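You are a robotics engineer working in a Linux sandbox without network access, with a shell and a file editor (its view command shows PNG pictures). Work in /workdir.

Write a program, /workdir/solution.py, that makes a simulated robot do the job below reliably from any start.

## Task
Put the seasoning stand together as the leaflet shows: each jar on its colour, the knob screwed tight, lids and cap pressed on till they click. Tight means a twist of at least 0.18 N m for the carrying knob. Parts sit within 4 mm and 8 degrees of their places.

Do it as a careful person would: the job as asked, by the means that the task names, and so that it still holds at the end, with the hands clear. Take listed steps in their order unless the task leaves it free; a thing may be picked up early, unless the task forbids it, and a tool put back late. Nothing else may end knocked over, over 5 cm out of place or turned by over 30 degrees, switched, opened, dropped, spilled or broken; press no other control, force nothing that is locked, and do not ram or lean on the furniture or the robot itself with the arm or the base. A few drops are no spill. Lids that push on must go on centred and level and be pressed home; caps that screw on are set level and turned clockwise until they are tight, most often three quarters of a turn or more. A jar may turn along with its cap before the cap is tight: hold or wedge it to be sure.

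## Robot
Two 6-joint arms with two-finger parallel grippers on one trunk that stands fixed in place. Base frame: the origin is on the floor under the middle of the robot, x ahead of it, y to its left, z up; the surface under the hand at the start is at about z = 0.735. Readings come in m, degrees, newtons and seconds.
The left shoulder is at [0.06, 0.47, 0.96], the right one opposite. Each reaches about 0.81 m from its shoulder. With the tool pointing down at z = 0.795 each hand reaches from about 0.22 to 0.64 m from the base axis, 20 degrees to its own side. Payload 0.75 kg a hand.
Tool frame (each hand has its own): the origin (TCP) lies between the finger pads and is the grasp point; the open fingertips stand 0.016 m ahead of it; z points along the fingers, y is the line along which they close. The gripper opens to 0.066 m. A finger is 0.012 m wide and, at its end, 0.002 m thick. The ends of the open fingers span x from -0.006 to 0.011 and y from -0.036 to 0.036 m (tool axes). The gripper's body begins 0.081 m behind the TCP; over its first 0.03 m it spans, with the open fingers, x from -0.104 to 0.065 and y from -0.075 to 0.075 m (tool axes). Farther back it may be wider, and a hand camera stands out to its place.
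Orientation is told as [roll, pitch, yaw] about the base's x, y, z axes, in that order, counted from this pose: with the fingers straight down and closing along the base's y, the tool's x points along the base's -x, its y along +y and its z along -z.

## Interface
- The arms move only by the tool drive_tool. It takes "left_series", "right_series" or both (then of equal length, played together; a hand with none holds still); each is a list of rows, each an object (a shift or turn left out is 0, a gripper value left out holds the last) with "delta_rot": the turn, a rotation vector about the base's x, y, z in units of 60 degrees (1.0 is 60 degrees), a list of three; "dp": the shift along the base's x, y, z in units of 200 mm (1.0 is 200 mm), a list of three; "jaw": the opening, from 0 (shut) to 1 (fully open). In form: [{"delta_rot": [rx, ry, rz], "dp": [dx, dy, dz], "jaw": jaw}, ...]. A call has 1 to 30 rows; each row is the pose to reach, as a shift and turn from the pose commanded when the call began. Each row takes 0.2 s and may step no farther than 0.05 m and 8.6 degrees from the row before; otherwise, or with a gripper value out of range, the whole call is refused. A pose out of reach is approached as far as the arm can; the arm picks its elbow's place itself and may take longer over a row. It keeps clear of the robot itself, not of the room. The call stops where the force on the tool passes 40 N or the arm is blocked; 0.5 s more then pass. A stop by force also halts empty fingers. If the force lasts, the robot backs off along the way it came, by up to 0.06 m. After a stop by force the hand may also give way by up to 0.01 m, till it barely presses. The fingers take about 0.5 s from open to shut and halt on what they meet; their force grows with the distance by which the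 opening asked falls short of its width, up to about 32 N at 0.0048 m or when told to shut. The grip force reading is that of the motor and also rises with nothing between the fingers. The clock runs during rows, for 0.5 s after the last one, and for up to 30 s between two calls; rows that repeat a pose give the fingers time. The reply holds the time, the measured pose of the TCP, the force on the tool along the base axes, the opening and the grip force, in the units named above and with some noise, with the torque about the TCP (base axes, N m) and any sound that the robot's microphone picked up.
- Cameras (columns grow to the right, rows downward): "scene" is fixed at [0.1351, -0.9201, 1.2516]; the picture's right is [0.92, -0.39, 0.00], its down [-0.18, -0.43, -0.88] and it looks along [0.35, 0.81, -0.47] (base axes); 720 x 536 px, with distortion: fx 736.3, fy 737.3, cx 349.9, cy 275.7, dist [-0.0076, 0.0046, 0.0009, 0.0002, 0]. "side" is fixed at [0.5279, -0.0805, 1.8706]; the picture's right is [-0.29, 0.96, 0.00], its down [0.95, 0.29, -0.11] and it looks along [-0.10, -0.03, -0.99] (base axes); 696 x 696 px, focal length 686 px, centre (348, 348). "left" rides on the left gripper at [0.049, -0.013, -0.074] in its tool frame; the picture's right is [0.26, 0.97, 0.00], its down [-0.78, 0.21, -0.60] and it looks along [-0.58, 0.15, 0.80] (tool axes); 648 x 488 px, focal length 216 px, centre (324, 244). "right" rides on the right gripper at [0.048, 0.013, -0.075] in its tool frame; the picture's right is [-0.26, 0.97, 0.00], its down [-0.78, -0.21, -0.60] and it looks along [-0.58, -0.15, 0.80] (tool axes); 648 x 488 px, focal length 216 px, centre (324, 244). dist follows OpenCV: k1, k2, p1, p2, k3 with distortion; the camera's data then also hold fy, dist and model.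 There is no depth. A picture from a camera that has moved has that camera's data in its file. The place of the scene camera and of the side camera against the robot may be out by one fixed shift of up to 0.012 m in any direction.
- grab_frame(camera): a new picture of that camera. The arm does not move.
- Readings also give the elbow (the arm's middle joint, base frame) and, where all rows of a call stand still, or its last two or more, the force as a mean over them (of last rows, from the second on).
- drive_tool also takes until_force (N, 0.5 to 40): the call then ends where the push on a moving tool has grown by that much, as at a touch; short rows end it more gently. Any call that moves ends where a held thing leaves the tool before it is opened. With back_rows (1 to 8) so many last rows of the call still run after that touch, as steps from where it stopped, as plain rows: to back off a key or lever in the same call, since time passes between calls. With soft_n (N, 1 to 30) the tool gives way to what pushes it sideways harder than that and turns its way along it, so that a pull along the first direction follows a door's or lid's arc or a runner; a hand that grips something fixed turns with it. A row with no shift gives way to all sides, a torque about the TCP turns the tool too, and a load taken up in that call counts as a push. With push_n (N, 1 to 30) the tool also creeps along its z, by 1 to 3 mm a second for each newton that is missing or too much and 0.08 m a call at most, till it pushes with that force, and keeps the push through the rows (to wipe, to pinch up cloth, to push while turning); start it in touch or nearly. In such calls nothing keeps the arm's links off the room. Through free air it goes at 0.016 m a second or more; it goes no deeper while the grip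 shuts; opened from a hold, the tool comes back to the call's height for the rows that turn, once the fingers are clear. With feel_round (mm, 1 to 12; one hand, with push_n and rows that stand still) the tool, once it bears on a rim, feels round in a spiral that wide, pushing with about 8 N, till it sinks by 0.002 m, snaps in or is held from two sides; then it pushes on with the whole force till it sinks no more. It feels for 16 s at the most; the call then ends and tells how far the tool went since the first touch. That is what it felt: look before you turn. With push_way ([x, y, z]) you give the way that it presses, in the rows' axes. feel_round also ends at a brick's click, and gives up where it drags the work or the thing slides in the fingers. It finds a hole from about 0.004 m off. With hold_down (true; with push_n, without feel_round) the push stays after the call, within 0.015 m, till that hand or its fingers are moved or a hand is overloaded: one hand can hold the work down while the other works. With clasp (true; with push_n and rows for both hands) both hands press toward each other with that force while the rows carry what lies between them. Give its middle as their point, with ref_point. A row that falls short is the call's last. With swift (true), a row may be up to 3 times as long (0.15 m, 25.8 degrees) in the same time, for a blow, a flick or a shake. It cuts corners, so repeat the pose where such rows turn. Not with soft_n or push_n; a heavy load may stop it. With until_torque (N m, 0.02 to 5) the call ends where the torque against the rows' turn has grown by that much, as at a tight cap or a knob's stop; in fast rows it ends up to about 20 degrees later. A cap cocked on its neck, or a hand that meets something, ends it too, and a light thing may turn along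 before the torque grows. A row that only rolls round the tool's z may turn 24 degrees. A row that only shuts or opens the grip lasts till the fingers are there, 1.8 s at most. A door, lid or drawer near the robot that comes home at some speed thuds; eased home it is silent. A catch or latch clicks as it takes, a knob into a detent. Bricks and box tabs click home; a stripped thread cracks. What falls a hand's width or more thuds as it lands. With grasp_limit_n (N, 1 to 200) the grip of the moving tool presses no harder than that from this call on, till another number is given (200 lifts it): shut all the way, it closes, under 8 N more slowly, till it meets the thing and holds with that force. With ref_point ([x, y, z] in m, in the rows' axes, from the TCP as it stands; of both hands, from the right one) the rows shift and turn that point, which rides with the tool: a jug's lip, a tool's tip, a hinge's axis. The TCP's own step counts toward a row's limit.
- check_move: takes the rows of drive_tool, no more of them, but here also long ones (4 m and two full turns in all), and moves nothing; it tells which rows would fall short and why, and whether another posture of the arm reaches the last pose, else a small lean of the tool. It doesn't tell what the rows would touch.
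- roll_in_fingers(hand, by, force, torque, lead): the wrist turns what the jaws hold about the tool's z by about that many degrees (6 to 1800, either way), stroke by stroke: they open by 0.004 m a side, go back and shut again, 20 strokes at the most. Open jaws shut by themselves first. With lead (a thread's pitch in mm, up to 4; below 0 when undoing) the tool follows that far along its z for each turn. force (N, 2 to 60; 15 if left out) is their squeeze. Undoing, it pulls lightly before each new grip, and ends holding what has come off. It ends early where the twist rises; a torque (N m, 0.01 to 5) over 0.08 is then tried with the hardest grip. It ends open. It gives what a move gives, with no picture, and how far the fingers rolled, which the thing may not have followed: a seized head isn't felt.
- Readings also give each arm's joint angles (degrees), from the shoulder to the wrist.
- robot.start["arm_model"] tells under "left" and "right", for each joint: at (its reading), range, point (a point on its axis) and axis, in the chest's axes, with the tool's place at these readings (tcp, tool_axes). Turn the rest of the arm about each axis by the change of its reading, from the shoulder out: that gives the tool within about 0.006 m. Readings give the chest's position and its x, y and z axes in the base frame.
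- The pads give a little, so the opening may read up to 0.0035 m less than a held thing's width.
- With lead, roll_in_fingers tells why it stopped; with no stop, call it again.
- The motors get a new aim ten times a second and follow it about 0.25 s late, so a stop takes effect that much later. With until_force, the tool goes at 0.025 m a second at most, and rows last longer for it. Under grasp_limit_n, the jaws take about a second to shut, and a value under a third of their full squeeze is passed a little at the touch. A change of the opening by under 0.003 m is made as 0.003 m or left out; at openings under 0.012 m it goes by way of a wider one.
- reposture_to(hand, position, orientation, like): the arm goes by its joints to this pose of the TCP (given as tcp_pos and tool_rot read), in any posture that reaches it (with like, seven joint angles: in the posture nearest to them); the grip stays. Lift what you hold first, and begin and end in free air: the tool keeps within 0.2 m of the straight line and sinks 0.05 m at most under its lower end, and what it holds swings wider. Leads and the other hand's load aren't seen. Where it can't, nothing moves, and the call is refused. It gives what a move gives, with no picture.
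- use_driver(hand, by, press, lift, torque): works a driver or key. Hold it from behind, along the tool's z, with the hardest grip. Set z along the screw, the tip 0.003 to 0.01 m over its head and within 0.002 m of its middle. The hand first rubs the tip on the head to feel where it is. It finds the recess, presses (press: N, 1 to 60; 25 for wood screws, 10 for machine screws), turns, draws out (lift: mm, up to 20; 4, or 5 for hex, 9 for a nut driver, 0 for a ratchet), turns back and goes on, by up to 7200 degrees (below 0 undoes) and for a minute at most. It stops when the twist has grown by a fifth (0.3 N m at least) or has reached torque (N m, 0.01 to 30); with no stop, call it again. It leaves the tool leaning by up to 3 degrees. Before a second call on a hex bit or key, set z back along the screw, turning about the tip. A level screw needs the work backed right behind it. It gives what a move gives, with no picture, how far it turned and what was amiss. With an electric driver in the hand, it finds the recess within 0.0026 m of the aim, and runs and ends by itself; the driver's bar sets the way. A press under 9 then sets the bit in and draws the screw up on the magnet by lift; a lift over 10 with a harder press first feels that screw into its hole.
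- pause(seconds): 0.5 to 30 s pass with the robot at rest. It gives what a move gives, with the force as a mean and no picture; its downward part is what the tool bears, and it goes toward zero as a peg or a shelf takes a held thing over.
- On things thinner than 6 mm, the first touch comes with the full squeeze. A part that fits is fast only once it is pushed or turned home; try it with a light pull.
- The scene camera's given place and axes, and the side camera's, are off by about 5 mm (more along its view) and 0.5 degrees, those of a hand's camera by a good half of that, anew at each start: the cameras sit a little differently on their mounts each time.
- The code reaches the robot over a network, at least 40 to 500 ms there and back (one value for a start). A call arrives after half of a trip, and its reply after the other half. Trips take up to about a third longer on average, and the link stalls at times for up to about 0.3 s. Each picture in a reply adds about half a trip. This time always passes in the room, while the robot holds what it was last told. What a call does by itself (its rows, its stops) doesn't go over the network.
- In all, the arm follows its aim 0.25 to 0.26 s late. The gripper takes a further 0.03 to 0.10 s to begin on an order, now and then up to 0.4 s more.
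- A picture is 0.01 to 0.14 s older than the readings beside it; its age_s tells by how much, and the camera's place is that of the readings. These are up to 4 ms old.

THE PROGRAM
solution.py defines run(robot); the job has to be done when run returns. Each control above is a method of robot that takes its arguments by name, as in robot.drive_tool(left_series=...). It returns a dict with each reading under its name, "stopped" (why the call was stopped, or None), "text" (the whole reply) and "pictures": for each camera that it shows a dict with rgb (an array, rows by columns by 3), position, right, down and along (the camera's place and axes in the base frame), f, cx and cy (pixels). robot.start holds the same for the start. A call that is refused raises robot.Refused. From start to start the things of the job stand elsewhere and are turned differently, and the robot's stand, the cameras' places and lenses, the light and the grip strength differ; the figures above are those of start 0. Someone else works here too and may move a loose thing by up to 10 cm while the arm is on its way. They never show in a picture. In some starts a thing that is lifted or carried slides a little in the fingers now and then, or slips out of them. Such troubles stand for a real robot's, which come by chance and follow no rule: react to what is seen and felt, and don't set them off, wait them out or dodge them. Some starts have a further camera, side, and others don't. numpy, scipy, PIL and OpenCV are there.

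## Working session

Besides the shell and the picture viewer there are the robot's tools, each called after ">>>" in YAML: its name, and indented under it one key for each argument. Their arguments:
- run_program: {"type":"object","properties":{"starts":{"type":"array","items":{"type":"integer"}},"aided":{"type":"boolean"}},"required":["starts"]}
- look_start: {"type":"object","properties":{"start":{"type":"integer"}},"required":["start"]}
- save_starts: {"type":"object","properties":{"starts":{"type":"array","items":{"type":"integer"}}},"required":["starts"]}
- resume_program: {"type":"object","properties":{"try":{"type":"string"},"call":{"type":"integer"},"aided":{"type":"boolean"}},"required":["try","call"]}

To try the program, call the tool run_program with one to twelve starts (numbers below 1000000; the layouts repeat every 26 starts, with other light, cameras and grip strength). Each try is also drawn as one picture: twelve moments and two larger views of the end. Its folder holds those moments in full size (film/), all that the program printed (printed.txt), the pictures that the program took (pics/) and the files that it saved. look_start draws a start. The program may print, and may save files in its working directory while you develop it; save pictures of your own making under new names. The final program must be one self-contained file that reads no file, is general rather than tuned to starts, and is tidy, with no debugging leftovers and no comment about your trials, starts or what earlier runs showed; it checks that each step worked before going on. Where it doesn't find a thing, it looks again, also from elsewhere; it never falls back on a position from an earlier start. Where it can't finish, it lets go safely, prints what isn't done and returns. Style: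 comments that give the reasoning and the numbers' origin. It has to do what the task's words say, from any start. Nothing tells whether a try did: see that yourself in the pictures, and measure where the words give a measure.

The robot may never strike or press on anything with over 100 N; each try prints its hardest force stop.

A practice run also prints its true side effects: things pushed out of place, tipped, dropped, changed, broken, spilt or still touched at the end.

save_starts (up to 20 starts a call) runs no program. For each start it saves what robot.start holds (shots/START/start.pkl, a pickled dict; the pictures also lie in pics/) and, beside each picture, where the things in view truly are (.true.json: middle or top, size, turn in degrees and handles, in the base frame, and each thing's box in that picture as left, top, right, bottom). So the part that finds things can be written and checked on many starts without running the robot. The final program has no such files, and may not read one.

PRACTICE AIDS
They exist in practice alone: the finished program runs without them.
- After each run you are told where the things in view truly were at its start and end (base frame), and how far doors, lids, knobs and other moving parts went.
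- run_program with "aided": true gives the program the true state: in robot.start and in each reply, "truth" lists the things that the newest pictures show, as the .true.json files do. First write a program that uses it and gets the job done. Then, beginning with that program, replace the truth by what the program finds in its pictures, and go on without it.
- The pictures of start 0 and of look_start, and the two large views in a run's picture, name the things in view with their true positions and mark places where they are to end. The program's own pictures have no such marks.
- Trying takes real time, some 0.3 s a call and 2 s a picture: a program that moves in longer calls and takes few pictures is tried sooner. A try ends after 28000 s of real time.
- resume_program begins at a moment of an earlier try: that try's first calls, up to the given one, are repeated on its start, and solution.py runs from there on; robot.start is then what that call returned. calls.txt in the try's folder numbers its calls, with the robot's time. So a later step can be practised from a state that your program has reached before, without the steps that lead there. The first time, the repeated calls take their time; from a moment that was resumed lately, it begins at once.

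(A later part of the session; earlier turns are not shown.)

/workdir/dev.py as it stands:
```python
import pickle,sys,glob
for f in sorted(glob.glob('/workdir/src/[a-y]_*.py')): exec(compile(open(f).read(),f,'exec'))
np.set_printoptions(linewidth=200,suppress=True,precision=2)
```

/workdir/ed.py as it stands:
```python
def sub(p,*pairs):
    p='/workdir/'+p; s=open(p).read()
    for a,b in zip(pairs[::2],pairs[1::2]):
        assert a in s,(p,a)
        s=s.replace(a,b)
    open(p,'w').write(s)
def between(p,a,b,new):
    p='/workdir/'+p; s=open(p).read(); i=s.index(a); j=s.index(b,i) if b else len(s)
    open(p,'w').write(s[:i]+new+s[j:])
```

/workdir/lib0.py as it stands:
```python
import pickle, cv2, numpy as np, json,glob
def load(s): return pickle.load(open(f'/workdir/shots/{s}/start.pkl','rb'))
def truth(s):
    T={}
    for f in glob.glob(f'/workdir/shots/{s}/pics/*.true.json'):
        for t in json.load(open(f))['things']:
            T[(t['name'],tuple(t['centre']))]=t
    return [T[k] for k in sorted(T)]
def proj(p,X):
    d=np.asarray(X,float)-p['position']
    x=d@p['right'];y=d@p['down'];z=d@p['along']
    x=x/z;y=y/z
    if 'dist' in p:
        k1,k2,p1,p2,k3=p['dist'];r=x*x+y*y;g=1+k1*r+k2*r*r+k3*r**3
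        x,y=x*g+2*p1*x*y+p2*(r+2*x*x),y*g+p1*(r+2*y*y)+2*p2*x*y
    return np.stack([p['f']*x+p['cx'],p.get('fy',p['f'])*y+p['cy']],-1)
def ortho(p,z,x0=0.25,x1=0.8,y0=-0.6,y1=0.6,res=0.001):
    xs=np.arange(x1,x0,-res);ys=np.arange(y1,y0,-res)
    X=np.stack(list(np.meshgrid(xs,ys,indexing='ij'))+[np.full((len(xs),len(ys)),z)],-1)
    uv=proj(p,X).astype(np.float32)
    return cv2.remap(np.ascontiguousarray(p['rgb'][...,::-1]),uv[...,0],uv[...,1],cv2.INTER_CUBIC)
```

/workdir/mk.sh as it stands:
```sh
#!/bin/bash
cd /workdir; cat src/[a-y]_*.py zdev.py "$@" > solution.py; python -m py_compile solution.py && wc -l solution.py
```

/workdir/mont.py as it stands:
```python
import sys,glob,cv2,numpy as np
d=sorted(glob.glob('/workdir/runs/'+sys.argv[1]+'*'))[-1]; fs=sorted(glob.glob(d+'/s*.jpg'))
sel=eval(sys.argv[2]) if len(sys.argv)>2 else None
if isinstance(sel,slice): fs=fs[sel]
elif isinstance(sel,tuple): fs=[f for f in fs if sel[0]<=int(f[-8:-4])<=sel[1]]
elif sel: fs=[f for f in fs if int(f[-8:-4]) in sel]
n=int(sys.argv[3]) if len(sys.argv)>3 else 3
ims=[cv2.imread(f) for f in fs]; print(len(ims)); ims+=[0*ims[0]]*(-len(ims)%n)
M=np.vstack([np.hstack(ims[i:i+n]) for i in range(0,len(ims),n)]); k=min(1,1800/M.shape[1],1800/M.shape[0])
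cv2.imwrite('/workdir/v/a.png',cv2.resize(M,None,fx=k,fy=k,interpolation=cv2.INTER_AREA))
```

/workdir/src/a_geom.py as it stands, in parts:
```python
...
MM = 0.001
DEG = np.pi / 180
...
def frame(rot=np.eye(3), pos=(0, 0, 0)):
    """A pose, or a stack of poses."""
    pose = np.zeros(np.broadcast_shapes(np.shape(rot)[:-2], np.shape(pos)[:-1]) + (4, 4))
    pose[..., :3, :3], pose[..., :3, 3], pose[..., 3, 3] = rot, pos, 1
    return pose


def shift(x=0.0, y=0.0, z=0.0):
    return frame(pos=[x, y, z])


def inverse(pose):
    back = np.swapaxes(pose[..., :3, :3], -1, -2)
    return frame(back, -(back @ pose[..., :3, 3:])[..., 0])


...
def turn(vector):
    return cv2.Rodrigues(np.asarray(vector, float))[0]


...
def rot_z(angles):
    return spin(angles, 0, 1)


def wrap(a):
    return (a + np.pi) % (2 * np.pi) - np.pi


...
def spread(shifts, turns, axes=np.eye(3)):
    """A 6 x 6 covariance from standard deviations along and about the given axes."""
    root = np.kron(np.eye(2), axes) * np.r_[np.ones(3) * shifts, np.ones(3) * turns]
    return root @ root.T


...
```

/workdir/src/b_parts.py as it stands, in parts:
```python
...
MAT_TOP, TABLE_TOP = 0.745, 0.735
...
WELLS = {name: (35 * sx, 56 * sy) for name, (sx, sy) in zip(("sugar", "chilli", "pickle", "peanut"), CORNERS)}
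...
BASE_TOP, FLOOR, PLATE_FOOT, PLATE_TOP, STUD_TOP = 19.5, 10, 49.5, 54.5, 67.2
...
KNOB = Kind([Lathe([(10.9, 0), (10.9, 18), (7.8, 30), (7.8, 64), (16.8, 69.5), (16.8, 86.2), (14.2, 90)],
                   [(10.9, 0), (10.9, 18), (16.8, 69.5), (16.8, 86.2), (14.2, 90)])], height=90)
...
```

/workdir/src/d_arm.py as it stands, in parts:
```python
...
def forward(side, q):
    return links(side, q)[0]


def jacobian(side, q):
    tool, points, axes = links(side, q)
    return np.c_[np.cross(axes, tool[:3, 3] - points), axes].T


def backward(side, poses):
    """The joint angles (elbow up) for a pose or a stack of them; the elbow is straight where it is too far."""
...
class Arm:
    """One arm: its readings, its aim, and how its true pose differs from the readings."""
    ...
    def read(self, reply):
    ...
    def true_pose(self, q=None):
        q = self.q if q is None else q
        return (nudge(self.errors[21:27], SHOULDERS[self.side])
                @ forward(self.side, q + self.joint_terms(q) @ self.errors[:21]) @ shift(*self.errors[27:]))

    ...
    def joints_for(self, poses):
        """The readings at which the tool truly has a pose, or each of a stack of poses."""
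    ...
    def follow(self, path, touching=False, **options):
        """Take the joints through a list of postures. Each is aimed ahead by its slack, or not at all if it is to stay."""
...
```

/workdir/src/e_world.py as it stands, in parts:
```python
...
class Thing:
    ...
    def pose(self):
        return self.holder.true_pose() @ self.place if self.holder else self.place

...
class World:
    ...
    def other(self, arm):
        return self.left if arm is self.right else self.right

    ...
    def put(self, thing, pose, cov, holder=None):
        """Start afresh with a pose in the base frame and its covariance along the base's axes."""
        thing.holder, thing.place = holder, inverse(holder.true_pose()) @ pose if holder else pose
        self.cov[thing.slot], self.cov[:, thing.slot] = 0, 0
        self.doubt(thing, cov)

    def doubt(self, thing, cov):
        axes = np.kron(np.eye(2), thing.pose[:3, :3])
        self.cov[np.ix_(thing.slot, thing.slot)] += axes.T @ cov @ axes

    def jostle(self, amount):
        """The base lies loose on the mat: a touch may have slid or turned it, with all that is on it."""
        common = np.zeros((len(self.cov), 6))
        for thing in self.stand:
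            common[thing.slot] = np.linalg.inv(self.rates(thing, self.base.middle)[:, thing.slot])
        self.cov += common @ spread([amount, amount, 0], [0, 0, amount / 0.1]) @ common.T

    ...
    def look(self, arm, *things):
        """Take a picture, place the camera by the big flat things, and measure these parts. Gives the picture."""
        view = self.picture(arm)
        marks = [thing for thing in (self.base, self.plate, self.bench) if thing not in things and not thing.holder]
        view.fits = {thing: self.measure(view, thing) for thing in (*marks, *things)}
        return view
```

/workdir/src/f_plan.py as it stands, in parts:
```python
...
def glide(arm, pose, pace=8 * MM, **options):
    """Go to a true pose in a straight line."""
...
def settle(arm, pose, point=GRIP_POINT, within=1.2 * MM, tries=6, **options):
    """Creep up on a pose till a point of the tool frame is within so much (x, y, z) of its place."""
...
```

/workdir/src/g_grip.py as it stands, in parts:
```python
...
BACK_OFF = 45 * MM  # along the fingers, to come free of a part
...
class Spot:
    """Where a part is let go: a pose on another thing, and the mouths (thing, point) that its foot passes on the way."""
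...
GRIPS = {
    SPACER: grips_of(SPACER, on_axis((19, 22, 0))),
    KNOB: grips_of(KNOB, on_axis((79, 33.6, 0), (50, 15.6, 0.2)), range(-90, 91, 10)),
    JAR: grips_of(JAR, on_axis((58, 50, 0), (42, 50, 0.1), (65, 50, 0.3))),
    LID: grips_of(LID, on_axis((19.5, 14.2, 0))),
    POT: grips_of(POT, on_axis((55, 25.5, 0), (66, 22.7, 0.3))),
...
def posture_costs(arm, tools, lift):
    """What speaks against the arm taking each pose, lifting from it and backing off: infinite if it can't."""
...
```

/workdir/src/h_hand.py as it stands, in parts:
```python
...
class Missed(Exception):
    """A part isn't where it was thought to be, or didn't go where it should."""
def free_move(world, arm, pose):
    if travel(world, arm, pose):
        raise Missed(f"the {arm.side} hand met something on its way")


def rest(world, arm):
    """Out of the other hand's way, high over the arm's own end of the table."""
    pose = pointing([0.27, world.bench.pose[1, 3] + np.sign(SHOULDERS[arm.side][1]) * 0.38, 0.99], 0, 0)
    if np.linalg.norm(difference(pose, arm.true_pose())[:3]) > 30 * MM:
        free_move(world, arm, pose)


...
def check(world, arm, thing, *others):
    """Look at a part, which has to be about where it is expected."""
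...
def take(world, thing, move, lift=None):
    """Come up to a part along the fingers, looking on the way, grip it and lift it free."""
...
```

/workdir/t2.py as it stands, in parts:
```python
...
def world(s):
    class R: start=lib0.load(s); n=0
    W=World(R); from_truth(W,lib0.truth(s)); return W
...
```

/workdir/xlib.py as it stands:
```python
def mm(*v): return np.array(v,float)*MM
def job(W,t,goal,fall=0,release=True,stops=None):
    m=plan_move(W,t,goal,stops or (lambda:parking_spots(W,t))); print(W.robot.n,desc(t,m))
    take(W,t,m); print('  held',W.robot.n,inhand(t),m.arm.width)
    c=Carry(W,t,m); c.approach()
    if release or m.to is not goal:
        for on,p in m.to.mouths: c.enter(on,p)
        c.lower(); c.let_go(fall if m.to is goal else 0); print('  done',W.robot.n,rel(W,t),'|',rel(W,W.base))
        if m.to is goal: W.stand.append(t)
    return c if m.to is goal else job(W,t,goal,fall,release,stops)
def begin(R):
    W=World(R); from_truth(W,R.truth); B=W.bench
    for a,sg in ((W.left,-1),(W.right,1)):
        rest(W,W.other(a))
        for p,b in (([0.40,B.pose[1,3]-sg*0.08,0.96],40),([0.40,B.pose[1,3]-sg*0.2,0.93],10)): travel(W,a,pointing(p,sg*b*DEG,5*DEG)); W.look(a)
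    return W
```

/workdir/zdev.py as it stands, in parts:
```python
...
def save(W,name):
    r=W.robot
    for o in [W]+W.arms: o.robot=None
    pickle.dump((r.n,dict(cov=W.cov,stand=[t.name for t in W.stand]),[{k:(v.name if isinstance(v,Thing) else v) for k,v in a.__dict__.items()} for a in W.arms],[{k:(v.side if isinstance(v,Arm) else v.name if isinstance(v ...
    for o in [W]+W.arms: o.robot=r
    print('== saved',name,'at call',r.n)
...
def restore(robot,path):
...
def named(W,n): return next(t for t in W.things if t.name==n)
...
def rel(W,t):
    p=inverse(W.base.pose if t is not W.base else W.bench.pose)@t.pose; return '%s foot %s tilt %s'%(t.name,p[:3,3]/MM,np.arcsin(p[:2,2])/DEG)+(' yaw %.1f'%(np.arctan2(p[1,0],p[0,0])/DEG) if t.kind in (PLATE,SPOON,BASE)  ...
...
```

>>> run_program:
  starts: [1,9,25]
  aided: true

```text
start 1: the program ran to its end; ended at 205 s after 140 calls; force stops 0; side effects: none; picture: runs/011_start1/film.png
truly, at the start (base frame, m): bamboo spacer middle [0.362, -0.197, 0.75], turned -116.0 degrees; bamboo guard plate middle [0.595, 0.229, 0.763], turned -90.0 degrees; chilli jar middle [0.364, -0.262, 0.77], turned 75.0 degrees; sugar jar middle [0.443, -0.444, 0.78], turned -144.0 degrees; peanut jar middle [0.528, -0.311, 0.78], turned -90.0 degrees; pickle jar middle [0.543, -0.403, 0.78], turned -154.0 degrees; bamboo spoon middle [0.445, 0.319, 0.796], turned -90.0 degrees; bamboo spoon middle [0.445, 0.259, 0.796], turned -90.0 degrees; bamboo spoon middle [0.445, 0.199, 0.796], turned -90.0 degrees; bamboo spoon middle [0.445, 0.139, 0.796], turned -90.0 degrees; toothpick pot middle [0.66, 0.057, 0.78], turned -99.0 degrees; carrying knob middle [0.51, -0.231, 0.79], turned -90.0 degrees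; jar lid middle [0.643, -0.126, 0.757], turned 10.0 degrees; jar lid middle [0.624, -0.234, 0.757], turned -157.0 degrees; jar lid middle [0.625, -0.311, 0.757], turned -90.0 degrees; jar lid middle [0.634, -0.454, 0.757], turned -115.0 degrees
truly, at the end (base frame, m): bamboo spacer middle [0.487, -0.052, 0.78], turned -160.0 degrees; bamboo guard plate middle [0.486, -0.051, 0.797], turned -92.0 degrees; chilli jar middle [0.364, -0.262, 0.77], turned 75.0 degrees; sugar jar middle [0.443, -0.444, 0.78], turned -145.0 degrees; peanut jar middle [0.528, -0.311, 0.78], turned -90.0 degrees; pickle jar middle [0.543, -0.403, 0.78], turned -154.0 degrees; bamboo spoon middle [0.445, 0.319, 0.796], turned -90.0 degrees; bamboo spoon middle [0.445, 0.259, 0.796], turned -90.0 degrees; bamboo spoon middle [0.445, 0.199, 0.796], turned -90.0 degrees; bamboo spoon middle [0.445, 0.139, 0.796], turned -90.0 degrees; toothpick pot middle [0.66, 0.057, 0.78], turned -99.0 degrees; carrying knob middle [0.487, -0.052, 0.849], turned 45.0 degrees; jar lid middle [0.643, -0.126, 0.757], turned 10.0 degrees; jar lid middle [0.624, -0.234, 0.757], turned -157.0 degrees; jar lid middle [0.625, -0.311, 0.757], turned -90.0 degrees; jar lid middle [0.634, -0.454, 0.757], turned -115.0 degrees
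eld 41 foot [ -30.2 -104.1   16.9] axis [-10.   1. -80.] 0.041
   peck 0 50 7 [-0.1  0.2  3.2] [-0.4  0.9 -5. ] [-0.8  0.9 -4.8] [-0.8 -0.2]
  done 54 plate foot [-0.7  0.9 49.8] tilt [ 0.1 -0.1] yaw 0.4 | base foot [-0.6 -1.1  0. ] tilt [0. 0.] yaw -0.1
== saved plate at call 54
54 knob: right at[ 0.  0. 79.] pitch 20 q[29. 28. 97. -1. 34. -2.] op 49 cost 2.1 to [482. -57. 800.] z1.0
  held 64 foot [31.1  0.  82.2] axis [-20.4  -0.1 -69.6] 0.0323
   peck 0 82 16 [-0.6  0.7  3.4] [1.7 0.7 0.7] [0.7 0.6 0.6] [0.3 0.6]
   peck 1 90 7 [ 0.2 -0.2  3.5] [-0.1 -0.7 -4. ] [-0.8 -0.6 -3.9] [0.4 0.5]
knob foot [-0.2 -0.  60.5] tilt [0.1 0. ] [11.1 11.3 -3.2]
== saved knob at call 92
0 94 knob foot [ 0.2 -0.2 59.8] tilt [0.2 0.2] M [0.44, 0.11, 0.13] F [ -9.6 -12.8   0.4] | plate foot [-0.7  0.5 49.8] tilt [ 0.  -0.1] yaw 0.4 | base foot [-0.5  0.   0. ] tilt [0. 0.] yaw 0.1
1 100 knob foot [ 0.5 -0.1 59.4] tilt [0.1 0.2] M [0.24, 0.09, 0.13] F [ -8.4 -11.2   0.6] | plate foot [-0.7  0.5 49.8] tilt [ 0.  -0.1] yaw 0.4 | base foot [-0.3  0.1  0. ] tilt [0. 0.] yaw 0.2
2 105 knob foot [ 0.3 -0.2 59.1] tilt [0.4 0.2] M [0.34, 0.09, 0.11] F [ -7.4 -11.4   0.1] | plate foot [-0.7  0.5 49.8] tilt [ 0.  -0.1] yaw 0.4 | base foot [0.1 0.1 0. ] tilt [0. 0.] yaw 0.5
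3 110 knob foot [ 0.4 -0.1 58.9] tilt [0.2 0.1] M [0.29, 0.07, 0.12] F [ -6.9 -10.2  -1.4] | plate foot [-0.7  0.6 49.8] tilt [ 0.  -0.1] yaw 0.4 | base foot [0.2 0.1 0. ] tilt [0. 0.] yaw 0.5
4 115 knob foot [ 0.5 -0.  58.5] tilt [0.3 0.3] M [0.16, 0.09, 0.1] F [-5.  -9.3 -1.4] | plate foot [-0.7  0.6 49.8] tilt [ 0.  -0.1] yaw 0.3 | base foot [0.7 0.7 0. ] tilt [0. 0.] yaw 0.1
5 121 knob foot [ 0.3 -0.2 58.3] tilt [0.4 0.3] M [0.42, 0.1, 0.09] F [ -7.4 -10.6  -0.1] | plate foot [-0.7  0.6 49.8] tilt [ 0.  -0.1] yaw 0.3 | base foot [0.8 0.7 0. ] tilt [0. 0.] yaw -0.1
6 127 knob foot [ 0.8  0.3 57.9] tilt [0.3 0. ] M [-0.11, 0.06, 0.14] F [-6.8 -9.  -0.3] | plate foot [-0.7  0.6 49.8] tilt [-0. -0.] yaw 0.3 | base foot [2.2 2.3 0. ] tilt [0. 0.] yaw -0.5
7 133 knob foot [ 0.9  0.3 57.7] tilt [0.2 0. ] M [0.07, -0.05, 0.1] F [ -7.7 -10.3   0.1] | plate foot [-0.7  0.6 49.8] tilt [-0. -0.] yaw 0.3 | base foot [3.  3.4 0. ] tilt [0. 0.] yaw -1.6
knob foot [ 0.   0.1 58.2] tilt [0.2 0.2] | plate foot [-0.8  0.7 49.8] tilt [-0. -0.] yaw 0.4 | base foot [4.3 2.9 0. ] tilt [0. 0.] yaw -1.9
[[ 0.5  1. ]
 [-1.2  1. ]
 [ 0.3  1. ]
 [-1.3  1. ]
 [-0.9  1.1]
 [ 0.7  1.1]]
== saved screwed at call 140
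calls 140 real 315 cpu 7

start 9: the program ran to its end; ended at 217 s after 130 calls; force stops 0; side effects: none; picture: runs/011_start9/film.png
truly, at the start (base frame, m): bamboo spacer middle [0.411, -0.256, 0.76], turned -168.0 degrees; bamboo guard plate middle [0.595, 0.179, 0.763], turned -90.0 degrees; chilli jar middle [0.344, -0.332, 0.77], turned 110.0 degrees; sugar jar middle [0.474, -0.591, 0.76], turned -3.0 degrees; peanut jar middle [0.528, -0.361, 0.78], turned -90.0 degrees; pickle jar middle [0.528, -0.451, 0.78], turned -90.0 degrees; bamboo spoon middle [0.445, 0.269, 0.796], turned -90.0 degrees; bamboo spoon middle [0.445, 0.209, 0.796], turned -90.0 degrees; bamboo spoon middle [0.445, 0.149, 0.796], turned -90.0 degrees; bamboo spoon middle [0.445, 0.089, 0.796], turned -90.0 degrees; toothpick pot middle [0.656, 0.017, 0.78], turned 145.0 degrees; carrying knob middle [0.51, -0.281, 0.79], turned -90.0 degrees; jar lid middle [0.625, -0.181, 0.757], turned -90.0 degrees; jar lid middle [0.649, -0.261, 0.757], turned 43.0 degrees; jar lid middle [0.608, -0.35, 0.757], turned -170.0 degrees; jar lid middle [0.622, -0.492, 0.757], turned -73.0 degrees
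truly, at the end (base frame, m): bamboo spacer middle [0.486, -0.104, 0.78], turned -157.0 degrees; bamboo guard plate middle [0.484, -0.105, 0.797], turned -89.0 degrees; chilli jar middle [0.344, -0.332, 0.77], turned 110.0 degrees; sugar jar middle [0.474, -0.591, 0.76], turned -3.0 degrees; peanut jar middle [0.528, -0.361, 0.78], turned -90.0 degrees; pickle jar middle [0.528, -0.451, 0.78], turned -90.0 degrees; bamboo spoon middle [0.445, 0.269, 0.796], turned -90.0 degrees; bamboo spoon middle [0.445, 0.209, 0.796], turned -90.0 degrees; bamboo spoon middle [0.445, 0.149, 0.796], turned -90.0 degrees; bamboo spoon middle [0.445, 0.089, 0.796], turned -90.0 degrees; toothpick pot middle [0.656, 0.017, 0.78], turned 145.0 degrees; carrying knob middle [0.485, -0.105, 0.849], turned 46.0 degrees; jar lid middle [0.625, -0.181, 0.757], turned -90.0 degrees; jar lid middle [0.649, -0.261, 0.757], turned 43.0 degrees; jar lid middle [0.608, -0.35, 0.757], turned -170.0 degrees; jar lid middle [0.622, -0.492, 0.757], turned -73.0 degrees
.9   22.1] axis [-15.4  -0.  -74.6] 0.0409
   peck 0 50 7 [-0.6  0.3  1.3] [-0.7  1.1 -7. ] [-0.8  1.  -7. ] [-0.6 -0.6]
  done 54 plate foot [-0.6  0.3 49.7] tilt [ 0.1 -0.1] yaw 0.1 | base foot [ 0.  -0.2  0. ] tilt [0. 0.] yaw -0.0
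== saved plate at call 54
54 knob: right at[ 0.  0. 79.] pitch 10 q[23. 30. 92. -1. 48. -9.] op 49 cost 1.9 to [ 482. -106.  800.] z1.0
  held 64 foot [18.   0.7 87.3] axis [-10.1  -0.7 -79.8] 0.032
   peck 0 71 5 [-0.1  0.   3.3] [3.5 2.5 0.2] [2.9 1.9 0.8] [0.6 1. ]
   peck 1 84 12 [-0.7 -0.2  4.4] [-1.3 -1.1 -5.4] [-0.9 -1.  -4.8] [ 0.7 -0.4]
knob foot [-1.  -0.9 59.8] tilt [1.1 0.8] [ 0.2 -0.8  4.7]
== saved knob at call 86
0 88 knob foot [ 0.2  0.  59.4] tilt [ 0.3 -0.2] M [0.28, -0.04, 0.13] F [-8.9 -9.2  0.4] | plate foot [-0.6 -0.  49.7] tilt [-0.1 -0.1] yaw -0.0 | base foot [-0.4 -0.3  0. ] tilt [0. 0.] yaw 0.2
1 94 knob foot [ 0.2 -0.2 59.5] tilt [0.1 0.2] M [0.49, 0.07, 0.12] F [ -9.2 -10.7  -0.4] | plate foot [-0.6  0.  49.7] tilt [-0.1 -0.1] yaw -0.0 | base foot [ 0.3 -0.1  0. ] tilt [0. 0.] yaw 0.6
2 99 knob foot [ 0.3 -0.2 59. ] tilt [0.1 0.1] M [0.44, 0.04, 0.14] F [-8.2 -9.6 -0.3] | plate foot [-0.6  0.  49.7] tilt [-0.1 -0.1] yaw -0.0 | base foot [ 0.5 -0.1  0. ] tilt [0. 0.] yaw 0.6
3 104 knob foot [ 0.2 -0.  58.9] tilt [ 0.2 -0.1] M [0.4, 0.07, 0.12] F [-7.5 -9.3 -0.8] | plate foot [-0.6  0.  49.7] tilt [-0.1 -0.1] yaw -0.0 | base foot [ 0.6 -0.   0. ] tilt [0. 0.] yaw 0.7
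4 109 knob foot [ 0.4 -0.1 58.6] tilt [ 0.2 -0. ] M [0.32, 0.14, 0.11] F [-8.7 -9.5 -0.3] | plate foot [-0.6  0.  49.7] tilt [-0.1 -0.1] yaw -0.0 | base foot [1.3 0.3 0. ] tilt [0. 0.] yaw 1.0
5 114 knob foot [-0.1 -0.2 58.5] tilt [ 0.4 -0. ] M [0.49, 0.0, 0.12] F [ -9.1 -10.1   0.2] | plate foot [-0.6  0.  49.7] tilt [-0.1 -0.1] yaw -0.0 | base foot [1.6 0.4 0. ] tilt [0. 0.] yaw 1.1
6 119 knob foot [ 0.6 -0.  58.1] tilt [ 0.1 -0. ] M [0.43, 0.14, 0.1] F [ -9.2 -10.3  -0.9] | plate foot [-0.7  0.  49.7] tilt [-0.1 -0.1] yaw -0.0 | base foot [2.3 0.7 0. ] tilt [0. 0.] yaw 1.4
7 124 knob foot [ 0.2 -0.2 57.9] tilt [0.4 0.1] M [0.51, 0.03, 0.13] F [ -9.1 -10.7   0.2] | plate foot [-0.7  0.  49.7] tilt [-0.1 -0.1] yaw 0.0 | base foot [2.5 0.8 0. ] tilt [0. 0.] yaw 1.4
knob foot [ 0.  -0.6 58.3] tilt [0.3 0.7] | plate foot [-0.8  0.  49.8] tilt [-0.1 -0.1] yaw 0.1 | base foot [2.7 0.9 0. ] tilt [0. 0.] yaw 1.4
[[ 0.5  1. ]
 [-1.   0.9]
 [-0.2  1.1]
 [-1.2  1. ]
 [-0.5  1. ]
 [ 1.   1. ]]
== saved screwed at call 130
calls 130 real 328 cpu 7

start 25: the program ran to its end; ended at 112 s after 70 calls; force stops 0; side effects: none; picture: runs/011_start25/film.png
truly, at the start (base frame, m): bamboo spacer middle [0.4, -0.23, 0.76], turned 133.0 degrees; bamboo guard plate middle [0.595, 0.229, 0.763], turned -90.0 degrees; chilli jar middle [0.36, -0.296, 0.77], turned -151.0 degrees; sugar jar middle [0.437, -0.463, 0.78], turned -3.0 degrees; peanut jar middle [0.528, -0.311, 0.78], turned -90.0 degrees; pickle jar middle [0.511, -0.445, 0.78], turned 94.0 degrees; bamboo spoon middle [0.445, 0.319, 0.796], turned -90.0 degrees; bamboo spoon middle [0.445, 0.259, 0.796], turned -90.0 degrees; bamboo spoon middle [0.445, 0.199, 0.796], turned -90.0 degrees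; bamboo spoon middle [0.445, 0.139, 0.796], turned -90.0 degrees; toothpick pot middle [0.657, 0.052, 0.78], turned -47.0 degrees; carrying knob middle [0.51, -0.231, 0.79], turned -90.0 degrees; jar lid middle [0.625, -0.131, 0.757], turned -90.0 degrees; jar lid middle [0.631, -0.211, 0.757], turned -121.0 degrees; jar lid middle [0.625, -0.311, 0.757], turned -90.0 degrees; jar lid middle [0.602, -0.418, 0.757], turned -106.0 degrees
truly, at the end (base frame, m): bamboo spacer middle [0.482, -0.055, 0.78], turned 133.0 degrees; bamboo guard plate middle [0.482, -0.055, 0.797], turned -90.0 degrees; chilli jar middle [0.334, -0.25, 0.77], turned -160.0 degrees; sugar jar middle [0.437, -0.463, 0.78], turned -4.0 degrees; peanut jar middle [0.528, -0.311, 0.78], turned -90.0 degrees; pickle jar middle [0.511, -0.445, 0.78], turned 94.0 degrees; bamboo spoon middle [0.445, 0.319, 0.796], turned -90.0 degrees; bamboo spoon middle [0.445, 0.259, 0.796], turned -90.0 degrees; bamboo spoon middle [0.445, 0.199, 0.796], turned -90.0 degrees; bamboo spoon middle [0.445, 0.139, 0.796], turned -90.0 degrees; toothpick pot middle [0.657, 0.052, 0.78], turned -47.0 degrees; carrying knob middle [0.51, -0.236, 0.79], turned -87.0 degrees; jar lid middle [0.625, -0.131, 0.757], turned -90.0 degrees; jar lid middle [0.631, -0.211, 0.757], turned -121.0 degrees; jar lid middle [0.625, -0.311, 0.757], turned -90.0 degrees; jar lid middle [0.602, -0.418, 0.757], turned -106.0 degrees
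10 spacer: right at[ 0.  0. 19.] pitch 14 q[ 34.  26. 116.   5.  24. -15.] op 38 cost 2.4 to [482. -56. 766.] z1.0
  held 20 foot [ 7.3 -0.4 27. ] axis [-15.8  -0.1 -74.2] 0.0208
   peck 0 29 7 [0.5 0.2 2.9] [-0.  -0.2 -5.5] [ 0.2  0.1 -5.2] [-0.3  0.6]
  done 33 spacer foot [-0.3  0.4 18.7] tilt [1.6 0.6] | base foot [-0.2  0.7  0. ] tilt [0. 0.] yaw 0.0
33 plate: left at[-35. 104.   4.] pitch 10 q[-16.  41.  85.   3.  45. -18.] op 58 cost 2.2 to [482. -55. 794.] z1.0
  held 43 foot [ -31.5 -103.8   18.8] axis [ -9.9   0.  -80.1] 0.0411
   peck 0 57 12 [-0.2  0.5  0.8] [-1.1  0.5 -5.8] [-0.8  1.  -6.2] [-0.9  0.1]
  done 61 plate foot [-0.4  0.7 49.9] tilt [ 0.2 -0.1] yaw -0.3 | base foot [-0.2 -0.6  0. ] tilt [0. 0.] yaw -0.1
== saved plate at call 61
61 knob: right at[ 0.  0. 79.] pitch 20 q[28. 28. 97.  0. 34. -2.] op 49 cost 2.1 to [482. -56. 800.] z1.0
   [70] STOP stopped in row 4 (right hand): the held thing left the tool; the commanded pose is now the measured one
Traceback (most recent call last):
  File "solution.py", line 1321, in run
    try: main(R)
         ~~~~^^^
  File "solution.py", line 1346, in main
    t=named(W,'knob'); c=job(W,t,Spot(B,shift(*mm(0,0,PLATE_TOP)),stud),release=False); a=c.arm
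                         ~~~^^^^^^^^^^^^^^^^^^^^^^^^^^^^^^^^^^^^^^^^^^^^^^^^^^^^^^^^^^
  File "solution.py", line 1327, in job
    take(W,t,m); print('  held',W.robot.n,inhand(t),m.arm.width)
    ~~~~^^^^^^^
  File "solution.py", line 1181, in take
    check(world, arm, thing)
    ~~~~~^^^^^^^^^^^^^^^^^^^
  File "solution.py", line 1143, in check
    raise Missed(f"the {thing.name} slipped out of the fingers")
<run_path>.Missed: the knob slipped out of the fingers

calls 70 real 121 cpu 5
```

```bash
cd /workdir && export OMP_NUM_THREADS=1 OPENBLAS_NUM_THREADS=1 && cat > src/i_screw.py <<'E'


# ---------------------------------------------------------------- screwing the knob

class Wrench:
    """A hand that turns the knob stroke by stroke. It can't reach there upright, so it swings round the stud."""
    OPENING = 47 * MM

    def __init__(self, world, knob):
        self.world, self.knob = world, knob
        self.home = world.base.pose[:2, 3]
        spins, options = np.arange(-180, 180, 10) * DEG, []
        for arm, grip in itertools.product(world.arms, GRIPS[KNOB]):
            if grip.width > 30 * MM and abs(grip.pose[2, 2]) > 0.7:
                tools = shift(*self.home, MAT_TOP + PLATE_TOP * MM) @ frame(rot_z(spins)) @ grip.pose
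                costs = posture_costs(arm, tools, 5 * MM)
                for first, count in itertools.product(range(len(spins)), range(5, 17)):
                    worst = np.take(costs, range(first, first + count), mode="wrap").max()
                    options.append((worst + 16 / count, spins[first], (count - 1) * 10 * DEG, arm, grip))
        _, self.low, span, self.arm, self.grip = min(options, key=lambda option: option[0])
        self.high = self.low + span

    def tool(self, angle):
        """The hand draws the base back toward where it lay, or it would creep away over the strokes."""
        foot = self.knob.pose[:3, 3]
        stud = self.world.base.pose[:2, 3]
        return frame(rot_z(angle), [*stud + np.clip(self.home - stud, -1 * MM, 1 * MM), foot[2]]) @ self.grip.pose

    def sweep(self, start, end, step, press=0.0, **options):
        angles = np.linspace(start, end, int(abs(end - start) / step) + 2)[1:]
        poses = shift(0, 0, -press) @ np.array([self.tool(angle) for angle in angles])
        return self.arm.follow(self.arm.joints_for(poses), **options)

    def angle(self):
        spin = (self.arm.true_pose() @ inverse(self.grip.pose))[:3, :3]
        return self.high + wrap(np.arctan2(spin[1, 0], spin[0, 0]) - self.high + 1) - 1 if self.high - self.low < 2 else \
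            (self.low + self.high) / 2 + wrap(np.arctan2(spin[1, 0], spin[0, 0]) - (self.low + self.high) / 2)
E
cat > x4.py <<'E'
def main(R):
    x=R.start['right_tcp_pos'][1]; s=1 if R.start['t']<210 else 9
    W=restore(R,'/workdir/runs/011_start%d/screwed.state'%s); B=W.base; t=named(W,'knob'); w=Wrench(W,t); a=w.arm
    print(a.side,w.low/DEG,w.high/DEG,np.arcsin(-w.grip.pose[2,0])/DEG)
    a.opening=w.OPENING
    free_move(W,a,w.tool(w.high)@shift(0,0,-BACK_OFF)); check(W,a,t); glide(a,w.tool(w.high)); tq=[0.2,0.25,0.3,0.4,0.5,0.7]; was=0
    for k in range(30):
        settle(a,w.tool(w.high),within=1.0*MM,tries=3); a.grip(0); m0=a.reply[a.side+'_moment']
        z=(inverse(B.pose)@t.pose)[2,3]; near=z<55.6*MM
        st=w.sweep(w.high,w.low,(2.5 if near else 6)*DEG,1*MM,touching=True,until_torque=tq[0]); m=a.reply[a.side+'_moment']; f=a.force; ang=w.angle()
        a.grip(w.OPENING); W.jostle(1*MM); W.doubt(W.plate,spread(0.1*MM,[0,0,(1 if near else 0.2)*DEG]))
        W.put(t,shift(*B.pose[:2,3],t.pose[2,3]-(w.high-ang)/(2*np.pi)*1.25*MM),spread([0.7*MM,0.7*MM,0.15*MM],[0.3*DEG,0.3*DEG,0]))
        check(W,a,t); print(k,R.n,'went %d'%((w.high-ang)/DEG),'z %.1f'%((t.pose[2,3]-B.pose[2,3])/MM),'Mz',m0[2],m[2],'F',f,'|',rel(W,W.plate)[-8:],'|',rel(W,B))
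        if st:
            if not was: save(W,'first'); was=1
            tq.pop(0)
            if not tq: break
        w.sweep(ang,w.high,6*DEG)
    glide(a,a.true_pose()@shift(0,0,-BACK_OFF)); check(W,a,t)
E
./mk.sh xlib.py x4.py
```

```text
1395 solution.py
```

>>> resume_program:
  try: "011_start1"
  call: 140
  aided: true

```text
start 1: the program ran to its end; ended at 552 s after 137 calls; force stops 0; side effects: none; picture: runs/012_start1/film.png
truly, at the start (base frame, m): bamboo spacer middle [0.362, -0.197, 0.75], turned -116.0 degrees; bamboo guard plate middle [0.595, 0.229, 0.763], turned -90.0 degrees; chilli jar middle [0.364, -0.262, 0.77], turned 75.0 degrees; sugar jar middle [0.443, -0.444, 0.78], turned -144.0 degrees; peanut jar middle [0.528, -0.311, 0.78], turned -90.0 degrees; pickle jar middle [0.543, -0.403, 0.78], turned -154.0 degrees; bamboo spoon middle [0.445, 0.319, 0.796], turned -90.0 degrees; bamboo spoon middle [0.445, 0.259, 0.796], turned -90.0 degrees; bamboo spoon middle [0.445, 0.199, 0.796], turned -90.0 degrees; bamboo spoon middle [0.445, 0.139, 0.796], turned -90.0 degrees; toothpick pot middle [0.66, 0.057, 0.78], turned -99.0 degrees; carrying knob middle [0.51, -0.231, 0.79], turned -90.0 degrees; jar lid middle [0.643, -0.126, 0.757], turned 10.0 degrees; jar lid middle [0.624, -0.234, 0.757], turned -157.0 degrees; jar lid middle [0.625, -0.311, 0.757], turned -90.0 degrees; jar lid middle [0.634, -0.454, 0.757], turned -115.0 degrees
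truly, at the end (base frame, m): bamboo spacer middle [0.494, -0.033, 0.78], turned 78.0 degrees; bamboo guard plate middle [0.495, -0.033, 0.797], turned 146.0 degrees; chilli jar middle [0.364, -0.262, 0.77], turned 75.0 degrees; sugar jar middle [0.443, -0.444, 0.78], turned -145.0 degrees; peanut jar middle [0.528, -0.311, 0.78], turned -90.0 degrees; pickle jar middle [0.543, -0.403, 0.78], turned -154.0 degrees; bamboo spoon middle [0.445, 0.319, 0.796], turned -90.0 degrees; bamboo spoon middle [0.445, 0.259, 0.796], turned -90.0 degrees; bamboo spoon middle [0.445, 0.199, 0.796], turned -90.0 degrees; bamboo spoon middle [0.445, 0.139, 0.796], turned -90.0 degrees; toothpick pot middle [0.66, 0.057, 0.78], turned -99.0 degrees; carrying knob middle [0.494, -0.034, 0.845], turned 145.0 degrees; jar lid middle [0.65, -0.136, 0.757], turned 12.0 degrees; jar lid middle [0.624, -0.234, 0.757], turned -157.0 degrees; jar lid middle [0.625, -0.311, 0.757], turned -90.0 degrees; jar lid middle [0.634, -0.454, 0.757], turned -115.0 degrees
 0.3 | base foot [4.2 3.  0. ] tilt [0. 0.] yaw -2.8
9 197 went 109 z 54.8 Mz 0.08 0.13 F [ -9.5 -11.6  -2.2] |  yaw 0.4 | base foot [4.4 2.8 0. ] tilt [0. 0.] yaw -3.1
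10 205 went 109 z 54.5 Mz -0.02 0.14 F [-11.  -13.9   0.3] |  yaw 0.3 | base foot [4.6 2.8 0. ] tilt [0. 0.] yaw -3.1
11 214 went 109 z 54.1 Mz 0.02 0.15 F [-10.7 -14.    1.6] |  yaw 0.4 | base foot [5.1 2.9 0. ] tilt [0. 0.] yaw -2.9
12 222 went 109 z 53.8 Mz -0.05 0.14 F [ -8.7 -12.4   0.4] |  yaw 0.4 | base foot [4.  2.4 0. ] tilt [0. 0.] yaw -2.7
13 228 went 109 z 53.5 Mz 0.02 0.12 F [-10.3 -14.3  -0.2] |  yaw 0.3 | base foot [3.6 2.2 0. ] tilt [0. 0.] yaw -2.6
   [231] STOP stopped in row 19 (right hand): the torque grew by the amount asked; the commanded pose is now the measured one
14 233 went 40 z 53.7 Mz 0.0 -0.31 F [-5.6 -4.8 -1.7] | yaw -3.0 | base foot [-0.3  2.1  0. ] tilt [0. 0.] yaw -5.6
== saved first at call 233
   [238] STOP stopped in row 5 (right hand): the torque grew by the amount asked; the commanded pose is now the measured one
15 240 went 8 z 53.8 Mz 0.09 -0.18 F [-9.1 -7.   0.4] | yaw -0.2 | base foot [-2.8  1.9  0. ] tilt [0. 0.] yaw -9.4
   [245] STOP stopped in row 4 (right hand): the torque grew by the amount asked; the commanded pose is now the measured one
16 247 went 6 z 53.8 Mz -0.08 -0.15 F [-7.8 -6.1  0.2] | yaw -0.0 | base foot [-4.   2.4  0. ] tilt [0. 0.] yaw -10.6
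17 254 went 108 z 53.4 Mz 0.05 0.46 F [-6.7 -8.2 -0.2] | yaw -0.0 | base foot [-4.   2.5  0. ] tilt [0. 0.] yaw -10.6
18 261 went 108 z 53.5 Mz 0.0 0.5 F [ -8.9 -12.9   1.1] | yaw -0.0 | base foot [-4.   2.5  0. ] tilt [0. 0.] yaw -10.6
   [267] STOP stopped in row 7 (right hand): the torque grew by the amount asked; the commanded pose is now the measured one
19 269 went 14 z 54.2 Mz -0.11 -0.26 F [-6.1 -4.4  0. ] | yaw -0.0 | base foot [-4.   2.5  0. ] tilt [0. 0.] yaw -10.6
   [275] STOP stopped in row 30 (right hand): the held thing left the tool; the commanded pose is now the measured one
Traceback (most recent call last):
  File "solution.py", line 1358, in run
    try: main(R)
         ~~~~^^^
  File "solution.py", line 1389, in main
    check(W,a,t); print(k,R.n,'went %d'%((w.high-ang)/DEG),'z %.1f'%((t.pose[2,3]-B.pose[2,3])/MM),'Mz',m0[2],m[2],'F',f,'|',rel(W,W.plate)[-8:],'|',rel(W,B))
    ~~~~~^^^^^^^
  File "solution.py", line 1148, in check
    raise Missed(f"the {thing.name} isn't seen where it was")
<run_path>.Missed: the knob isn't seen where it was

calls 277 real 783 cpu 5
```

```bash
cd /workdir && export OMP_NUM_THREADS=1 OPENBLAS_NUM_THREADS=1 && head -14 runs/012_start1/printed.txt | cut -c1-150; python mont.py 012_start1 "[228,233,240,247,254,277]" 3
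```

```text
right -10.0 100.0 20.000000000000007
0 148 went 109 z 57.9 Mz -0.02 0.12 F [-10.  -13.1  -0.4] |  yaw 0.4 | base foot [3.9 3.1 0. ] tilt [0. 0.] yaw -2.0
1 154 went 109 z 57.5 Mz 0.07 0.1 F [ -8.7 -12.2   1. ] |  yaw 0.4 | base foot [3.4 3.2 0. ] tilt [0. 0.] yaw -1.9
2 160 went 109 z 57.2 Mz -0.02 0.11 F [-6.8 -9.4  0.8] |  yaw 0.4 | base foot [3.7 3.2 0. ] tilt [0. 0.] yaw -1.7
3 165 went 109 z 56.8 Mz -0.06 0.12 F [-10.1 -12.7   0.4] |  yaw 0.4 | base foot [4.  3.6 0. ] tilt [0. 0.] yaw -1.7
4 170 went 109 z 56.5 Mz -0.08 0.13 F [-10.1 -13.2  -0.8] |  yaw 0.4 | base foot [4.2 3.8 0. ] tilt [0. 0.] yaw -1.8
5 175 went 109 z 56.1 Mz 0.01 0.1 F [ -9.4 -13.9  -0.8] |  yaw 0.4 | base foot [3.7 3.5 0. ] tilt [0. 0.] yaw -2.2
6 180 went 109 z 55.8 Mz -0.09 0.13 F [ -9.9 -12.8  -0.1] |  yaw 0.4 | base foot [5.1 4.3 0. ] tilt [0. 0.] yaw -1.8
7 185 went 109 z 55.4 Mz -0.03 0.11 F [ -9.2 -12.3  -0.3] |  yaw 0.4 | base foot [4.4 3.7 0. ] tilt [0. 0.] yaw -2.3
8 191 went 109 z 55.1 Mz 0.05 0.14 F [ -9.9 -13.5  -2. ] |  yaw 0.3 | base foot [4.2 3.  0. ] tilt [0. 0.] yaw -2.8
9 197 went 109 z 54.8 Mz 0.08 0.13 F [ -9.5 -11.6  -2.2] |  yaw 0.4 | base foot [4.4 2.8 0. ] tilt [0. 0.] yaw -3.1
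10 205 went 109 z 54.5 Mz -0.02 0.14 F [-11.  -13.9   0.3] |  yaw 0.3 | base foot [4.6 2.8 0. ] tilt [0. 0.] yaw -3.1
11 214 went 109 z 54.1 Mz 0.02 0.15 F [-10.7 -14.    1.6] |  yaw 0.4 | base foot [5.1 2.9 0. ] tilt [0. 0.] yaw -2.9
12 222 went 109 z 53.8 Mz -0.05 0.14 F [ -8.7 -12.4   0.4] |  yaw 0.4 | base foot [4.  2.4 0. ] tilt [0. 0.] yaw -2.7
6
```

View /workdir/v/a.png

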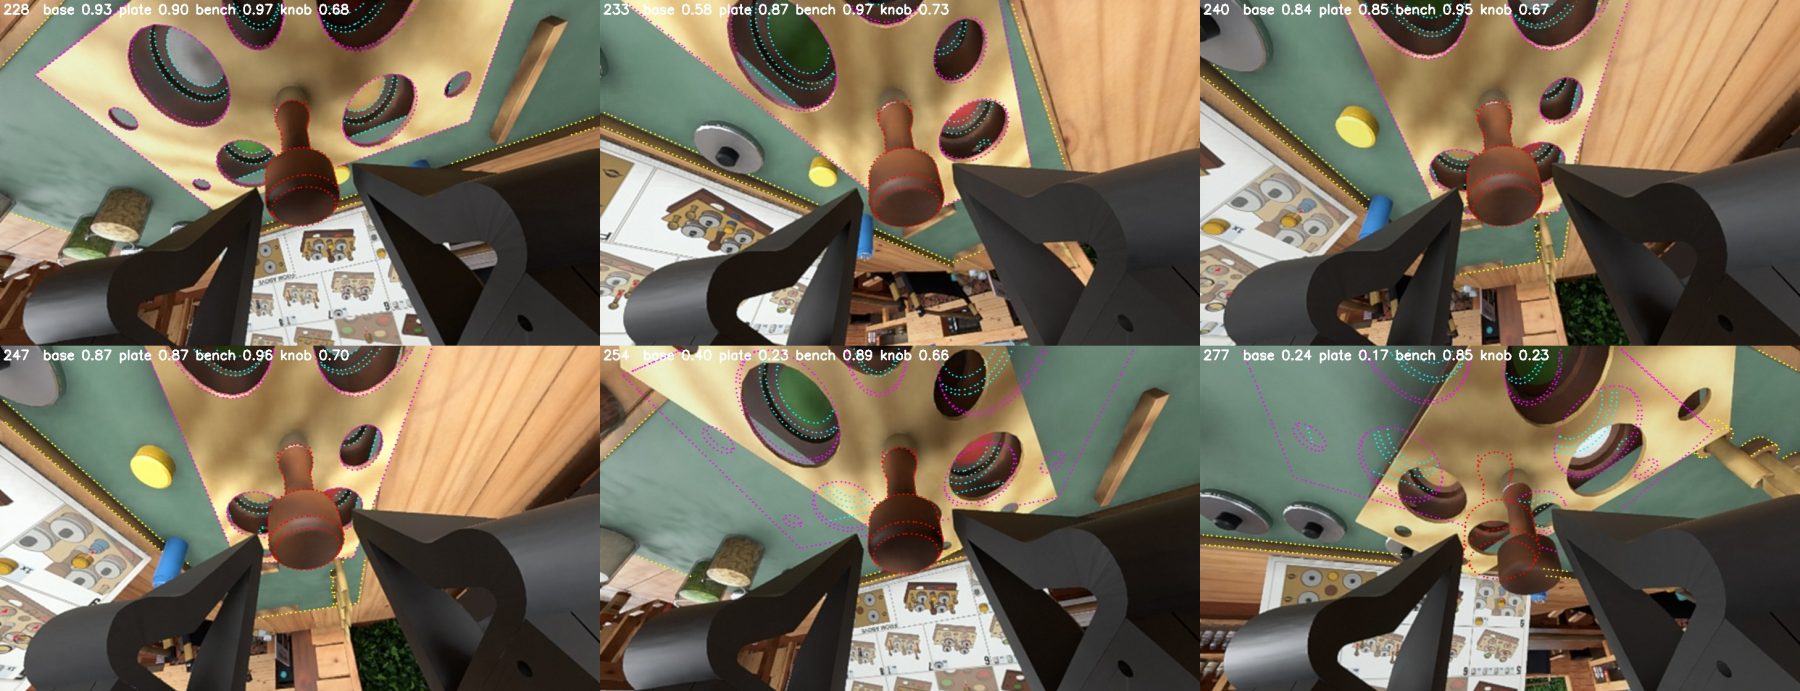

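```bash
cd /workdir && export OMP_NUM_THREADS=1 OPENBLAS_NUM_THREADS=1 && cat > an9.py <<'E'
from dev import *
import lib0
def chain(runs,side,s):
    L=sum([pickle.load(open(f'/workdir/runs/{run}/log.pkl','rb')) for run in runs],[])
    class R: start=lib0.load(s)
    a=Arm(R,side); cmd=forward(side,a.q); out=[]
    for n,k,kw,o in L:
        if k=='drive_tool' and side+'_series' in kw:
            r=kw[side+'_series'][-1]; a.read(o)
            cmd=forward(side,a.q) if o['stopped'] else frame(turn(np.array(r['delta_rot'])*60*DEG)@cmd[:3,:3],cmd[:3,3]+np.array(r['dp'])*0.2)
            if o['stopped']: out.append(None); continue
            out.append((a.q,backward(side,cmd)-a.q,jacobian(side,a.q).T@np.r_[a.force,o[side+'_moment']]))
    return out
if __name__=='__main__':
  for runs,side,s in ((['011_start1','012_start1'],'right',1),(['011_start9'],'right',9),(['010_start9'],'right',9),(['010_start1'],'right',1)):
    C=chain(runs,side,s); D=[(b[1]-a[1],b[2]-a[2]) for a,b in zip(C,C[1:]) if a and b and np.abs(a[0]-b[0])[:3].max()<12*DEG]
    x,y=np.array(D).transpose(1,0,2); print(runs,len(x),'kp',(x*y).sum(0)/(x*x).sum(0),'inv',(y*y).sum(0)/(x*y).sum(0),'corr',(x*y).sum(0)/np.sqrt((x*x).sum(0)*(y*y).sum(0)),'sd',x.std(0)/DEG)
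E
python an9.py
```

```text
['011_start1', '012_start1'] 138 kp [ -88.31   -0.14 -117.6     1.26   15.34   -2.65] inv [   -977.72 -106001.13    -488.44     243.44    2382.98     -62.66] corr [-0.3  -0.   -0.49  0.07  0.08 -0.21] sd [0.17 0.66 0.6  0.6  0.57 0.39]
['011_start9'] 63 kp [-32.54 -49.8  -76.62  -0.2   14.05   1.84] inv [-2386.9   -275.08  -329.77 -1233.48   716.16    69.14] corr [-0.12 -0.43 -0.48 -0.01  0.14  0.16] sd [0.15 0.67 0.71 0.69 0.68 0.36]
['010_start9'] 32 kp [ -17.1   -37.47 -237.64    2.79   97.41   -8.97] inv [-2703.73  -350.9   -301.26   940.24   564.26   -23.36] corr [-0.08 -0.33 -0.89  0.05  0.42 -0.62] sd [0.12 0.79 0.51 0.18 0.36 0.34]
['010_start1'] 40 kp [ -60.83  -46.35 -181.18   -6.54   94.29   -1.66] inv [-272.02 -276.53 -350.45 -100.88  725.56  -55.26] corr [-0.47 -0.41 -0.72 -0.25  0.36 -0.17] sd [0.2  0.94 0.55 0.33 0.37 0.38]
```

```bash
cd /workdir && export OMP_NUM_THREADS=1 OPENBLAS_NUM_THREADS=1 && python - <<'E'
from ed import *
between('src/i_screw.py','    def angle(self):',None,'''    def angle(self):
        spin, middle = (self.arm.true_pose() @ inverse(self.grip.pose))[:3, :3], (self.low + self.high) / 2
        return middle + wrap(np.arctan2(spin[1, 0], spin[0, 0]) - middle)

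    def stroke(self):
        """Grip, turn clockwise, let go and look. Gives whether the twist rose."""
        world, arm, knob = self.world, self.arm, self.knob
        if self.angle() < self.high - 5 * DEG:
            self.sweep(self.angle(), self.high, 6 * DEG)
        settle(arm, self.tool(self.high), tries=3)
        arm.grip(0)
        # The loose base turns along from 0.3 N m on. So the last turns are slow, and press it onto the mat.
        late = knob.pose[2, 3] - MAT_TOP < (PLATE_TOP + 2) * MM
        stopped = self.sweep(self.high, self.low, (3 if late else 6) * DEG, (7 if late else 1) * MM,
                             touching=True, until_torque=TWIST)
        print('   stroke', world.robot.n, 'went %d' % ((self.high - self.angle()) / DEG), 'Mz', arm.reply[arm.side + '_moment'][2], arm.force, end=' ')
        sunk = LEAD * (self.high - self.angle()) / (2 * np.pi)
        arm.grip(self.OPENING)
        knob.place = shift(0, 0, -sunk) @ knob.place
        world.doubt(knob, spread(0.15 * MM, 0.1 * DEG))
        world.doubt(world.plate, spread(0.1 * MM, [0, 0, 0.2 * DEG]))
        world.jostle(2 * MM if stopped else 1 * MM, 4 * DEG if stopped else 0.6 * DEG)
        check(world, arm, knob)
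        print(rel(world, knob), '|', rel(world, world.plate)[-8:], '|', rel(world, world.base))
        return bool(stopped) and "torque" in stopped


def screw(world, knob):
    """Turn the knob down till the twist rises at the very start of a stroke, just as it did in the one before."""
    wrench, was_tight = Wrench(world, knob), False
    arm = wrench.arm
    rest(world, world.other(arm))
    arm.opening = wrench.OPENING
    free_move(world, arm, wrench.tool(wrench.high) @ shift(0, 0, -BACK_OFF))
    check(world, arm, knob)
    glide(arm, wrench.tool(wrench.high))
    for _ in range(int(10 * 2 * np.pi / (wrench.high - wrench.low))):  # six turns should do
        tight = wrench.stroke()
        if tight and was_tight and wrench.high - wrench.angle() < 25 * DEG:
            glide(arm, arm.true_pose() @ shift(0, 0, -BACK_OFF))
            return
        was_tight = tight
    raise Missed("the knob doesn't get tight")
''')
sub('src/i_screw.py',"class Wrench:","""LEAD = 1 * MM  # an M6 thread
TWIST = 0.25  # N m: safely over the 0.18 that is asked


class Wrench:""","        foot = self.knob.pose[:3, 3]\n        stud","        stud","foot[2]])","self.knob.pose[2, 3]])")
sub('src/e_world.py',"def jostle(self, amount):","def jostle(self, amount, angle=None):","[0, 0, amount / 0.1]","[0, 0, angle or amount / 0.1]")
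E
cat >> xlib.py <<'E'
def through(W,at,fall): return Spot(W.base,shift(*mm(*at,FLOOR+fall)),[(W.plate,mm(*at,5)),(W.base,mm(*at,BASE_TOP))])
E
cat > x5.py <<'E'
def main(R):
    W=restore(R,'/workdir/runs/012_start1/first.state'); B=W.base; t=named(W,'knob'); W.stand.append(t); a=W.right
    W.jostle(2*MM,4*DEG); W.look(a,t)
    glide(a,a.true_pose()@shift(0,0,-BACK_OFF))
    screw(W,t); save(W,'knob')
    for n in ('peanut','pickle','chilli','sugar'):
        job(W,named(W,n),through(W,WELLS[n],4),4*MM)
    save(W,'jars')
E
./mk.sh xlib.py x5.py
```

```text
1427 solution.py
```

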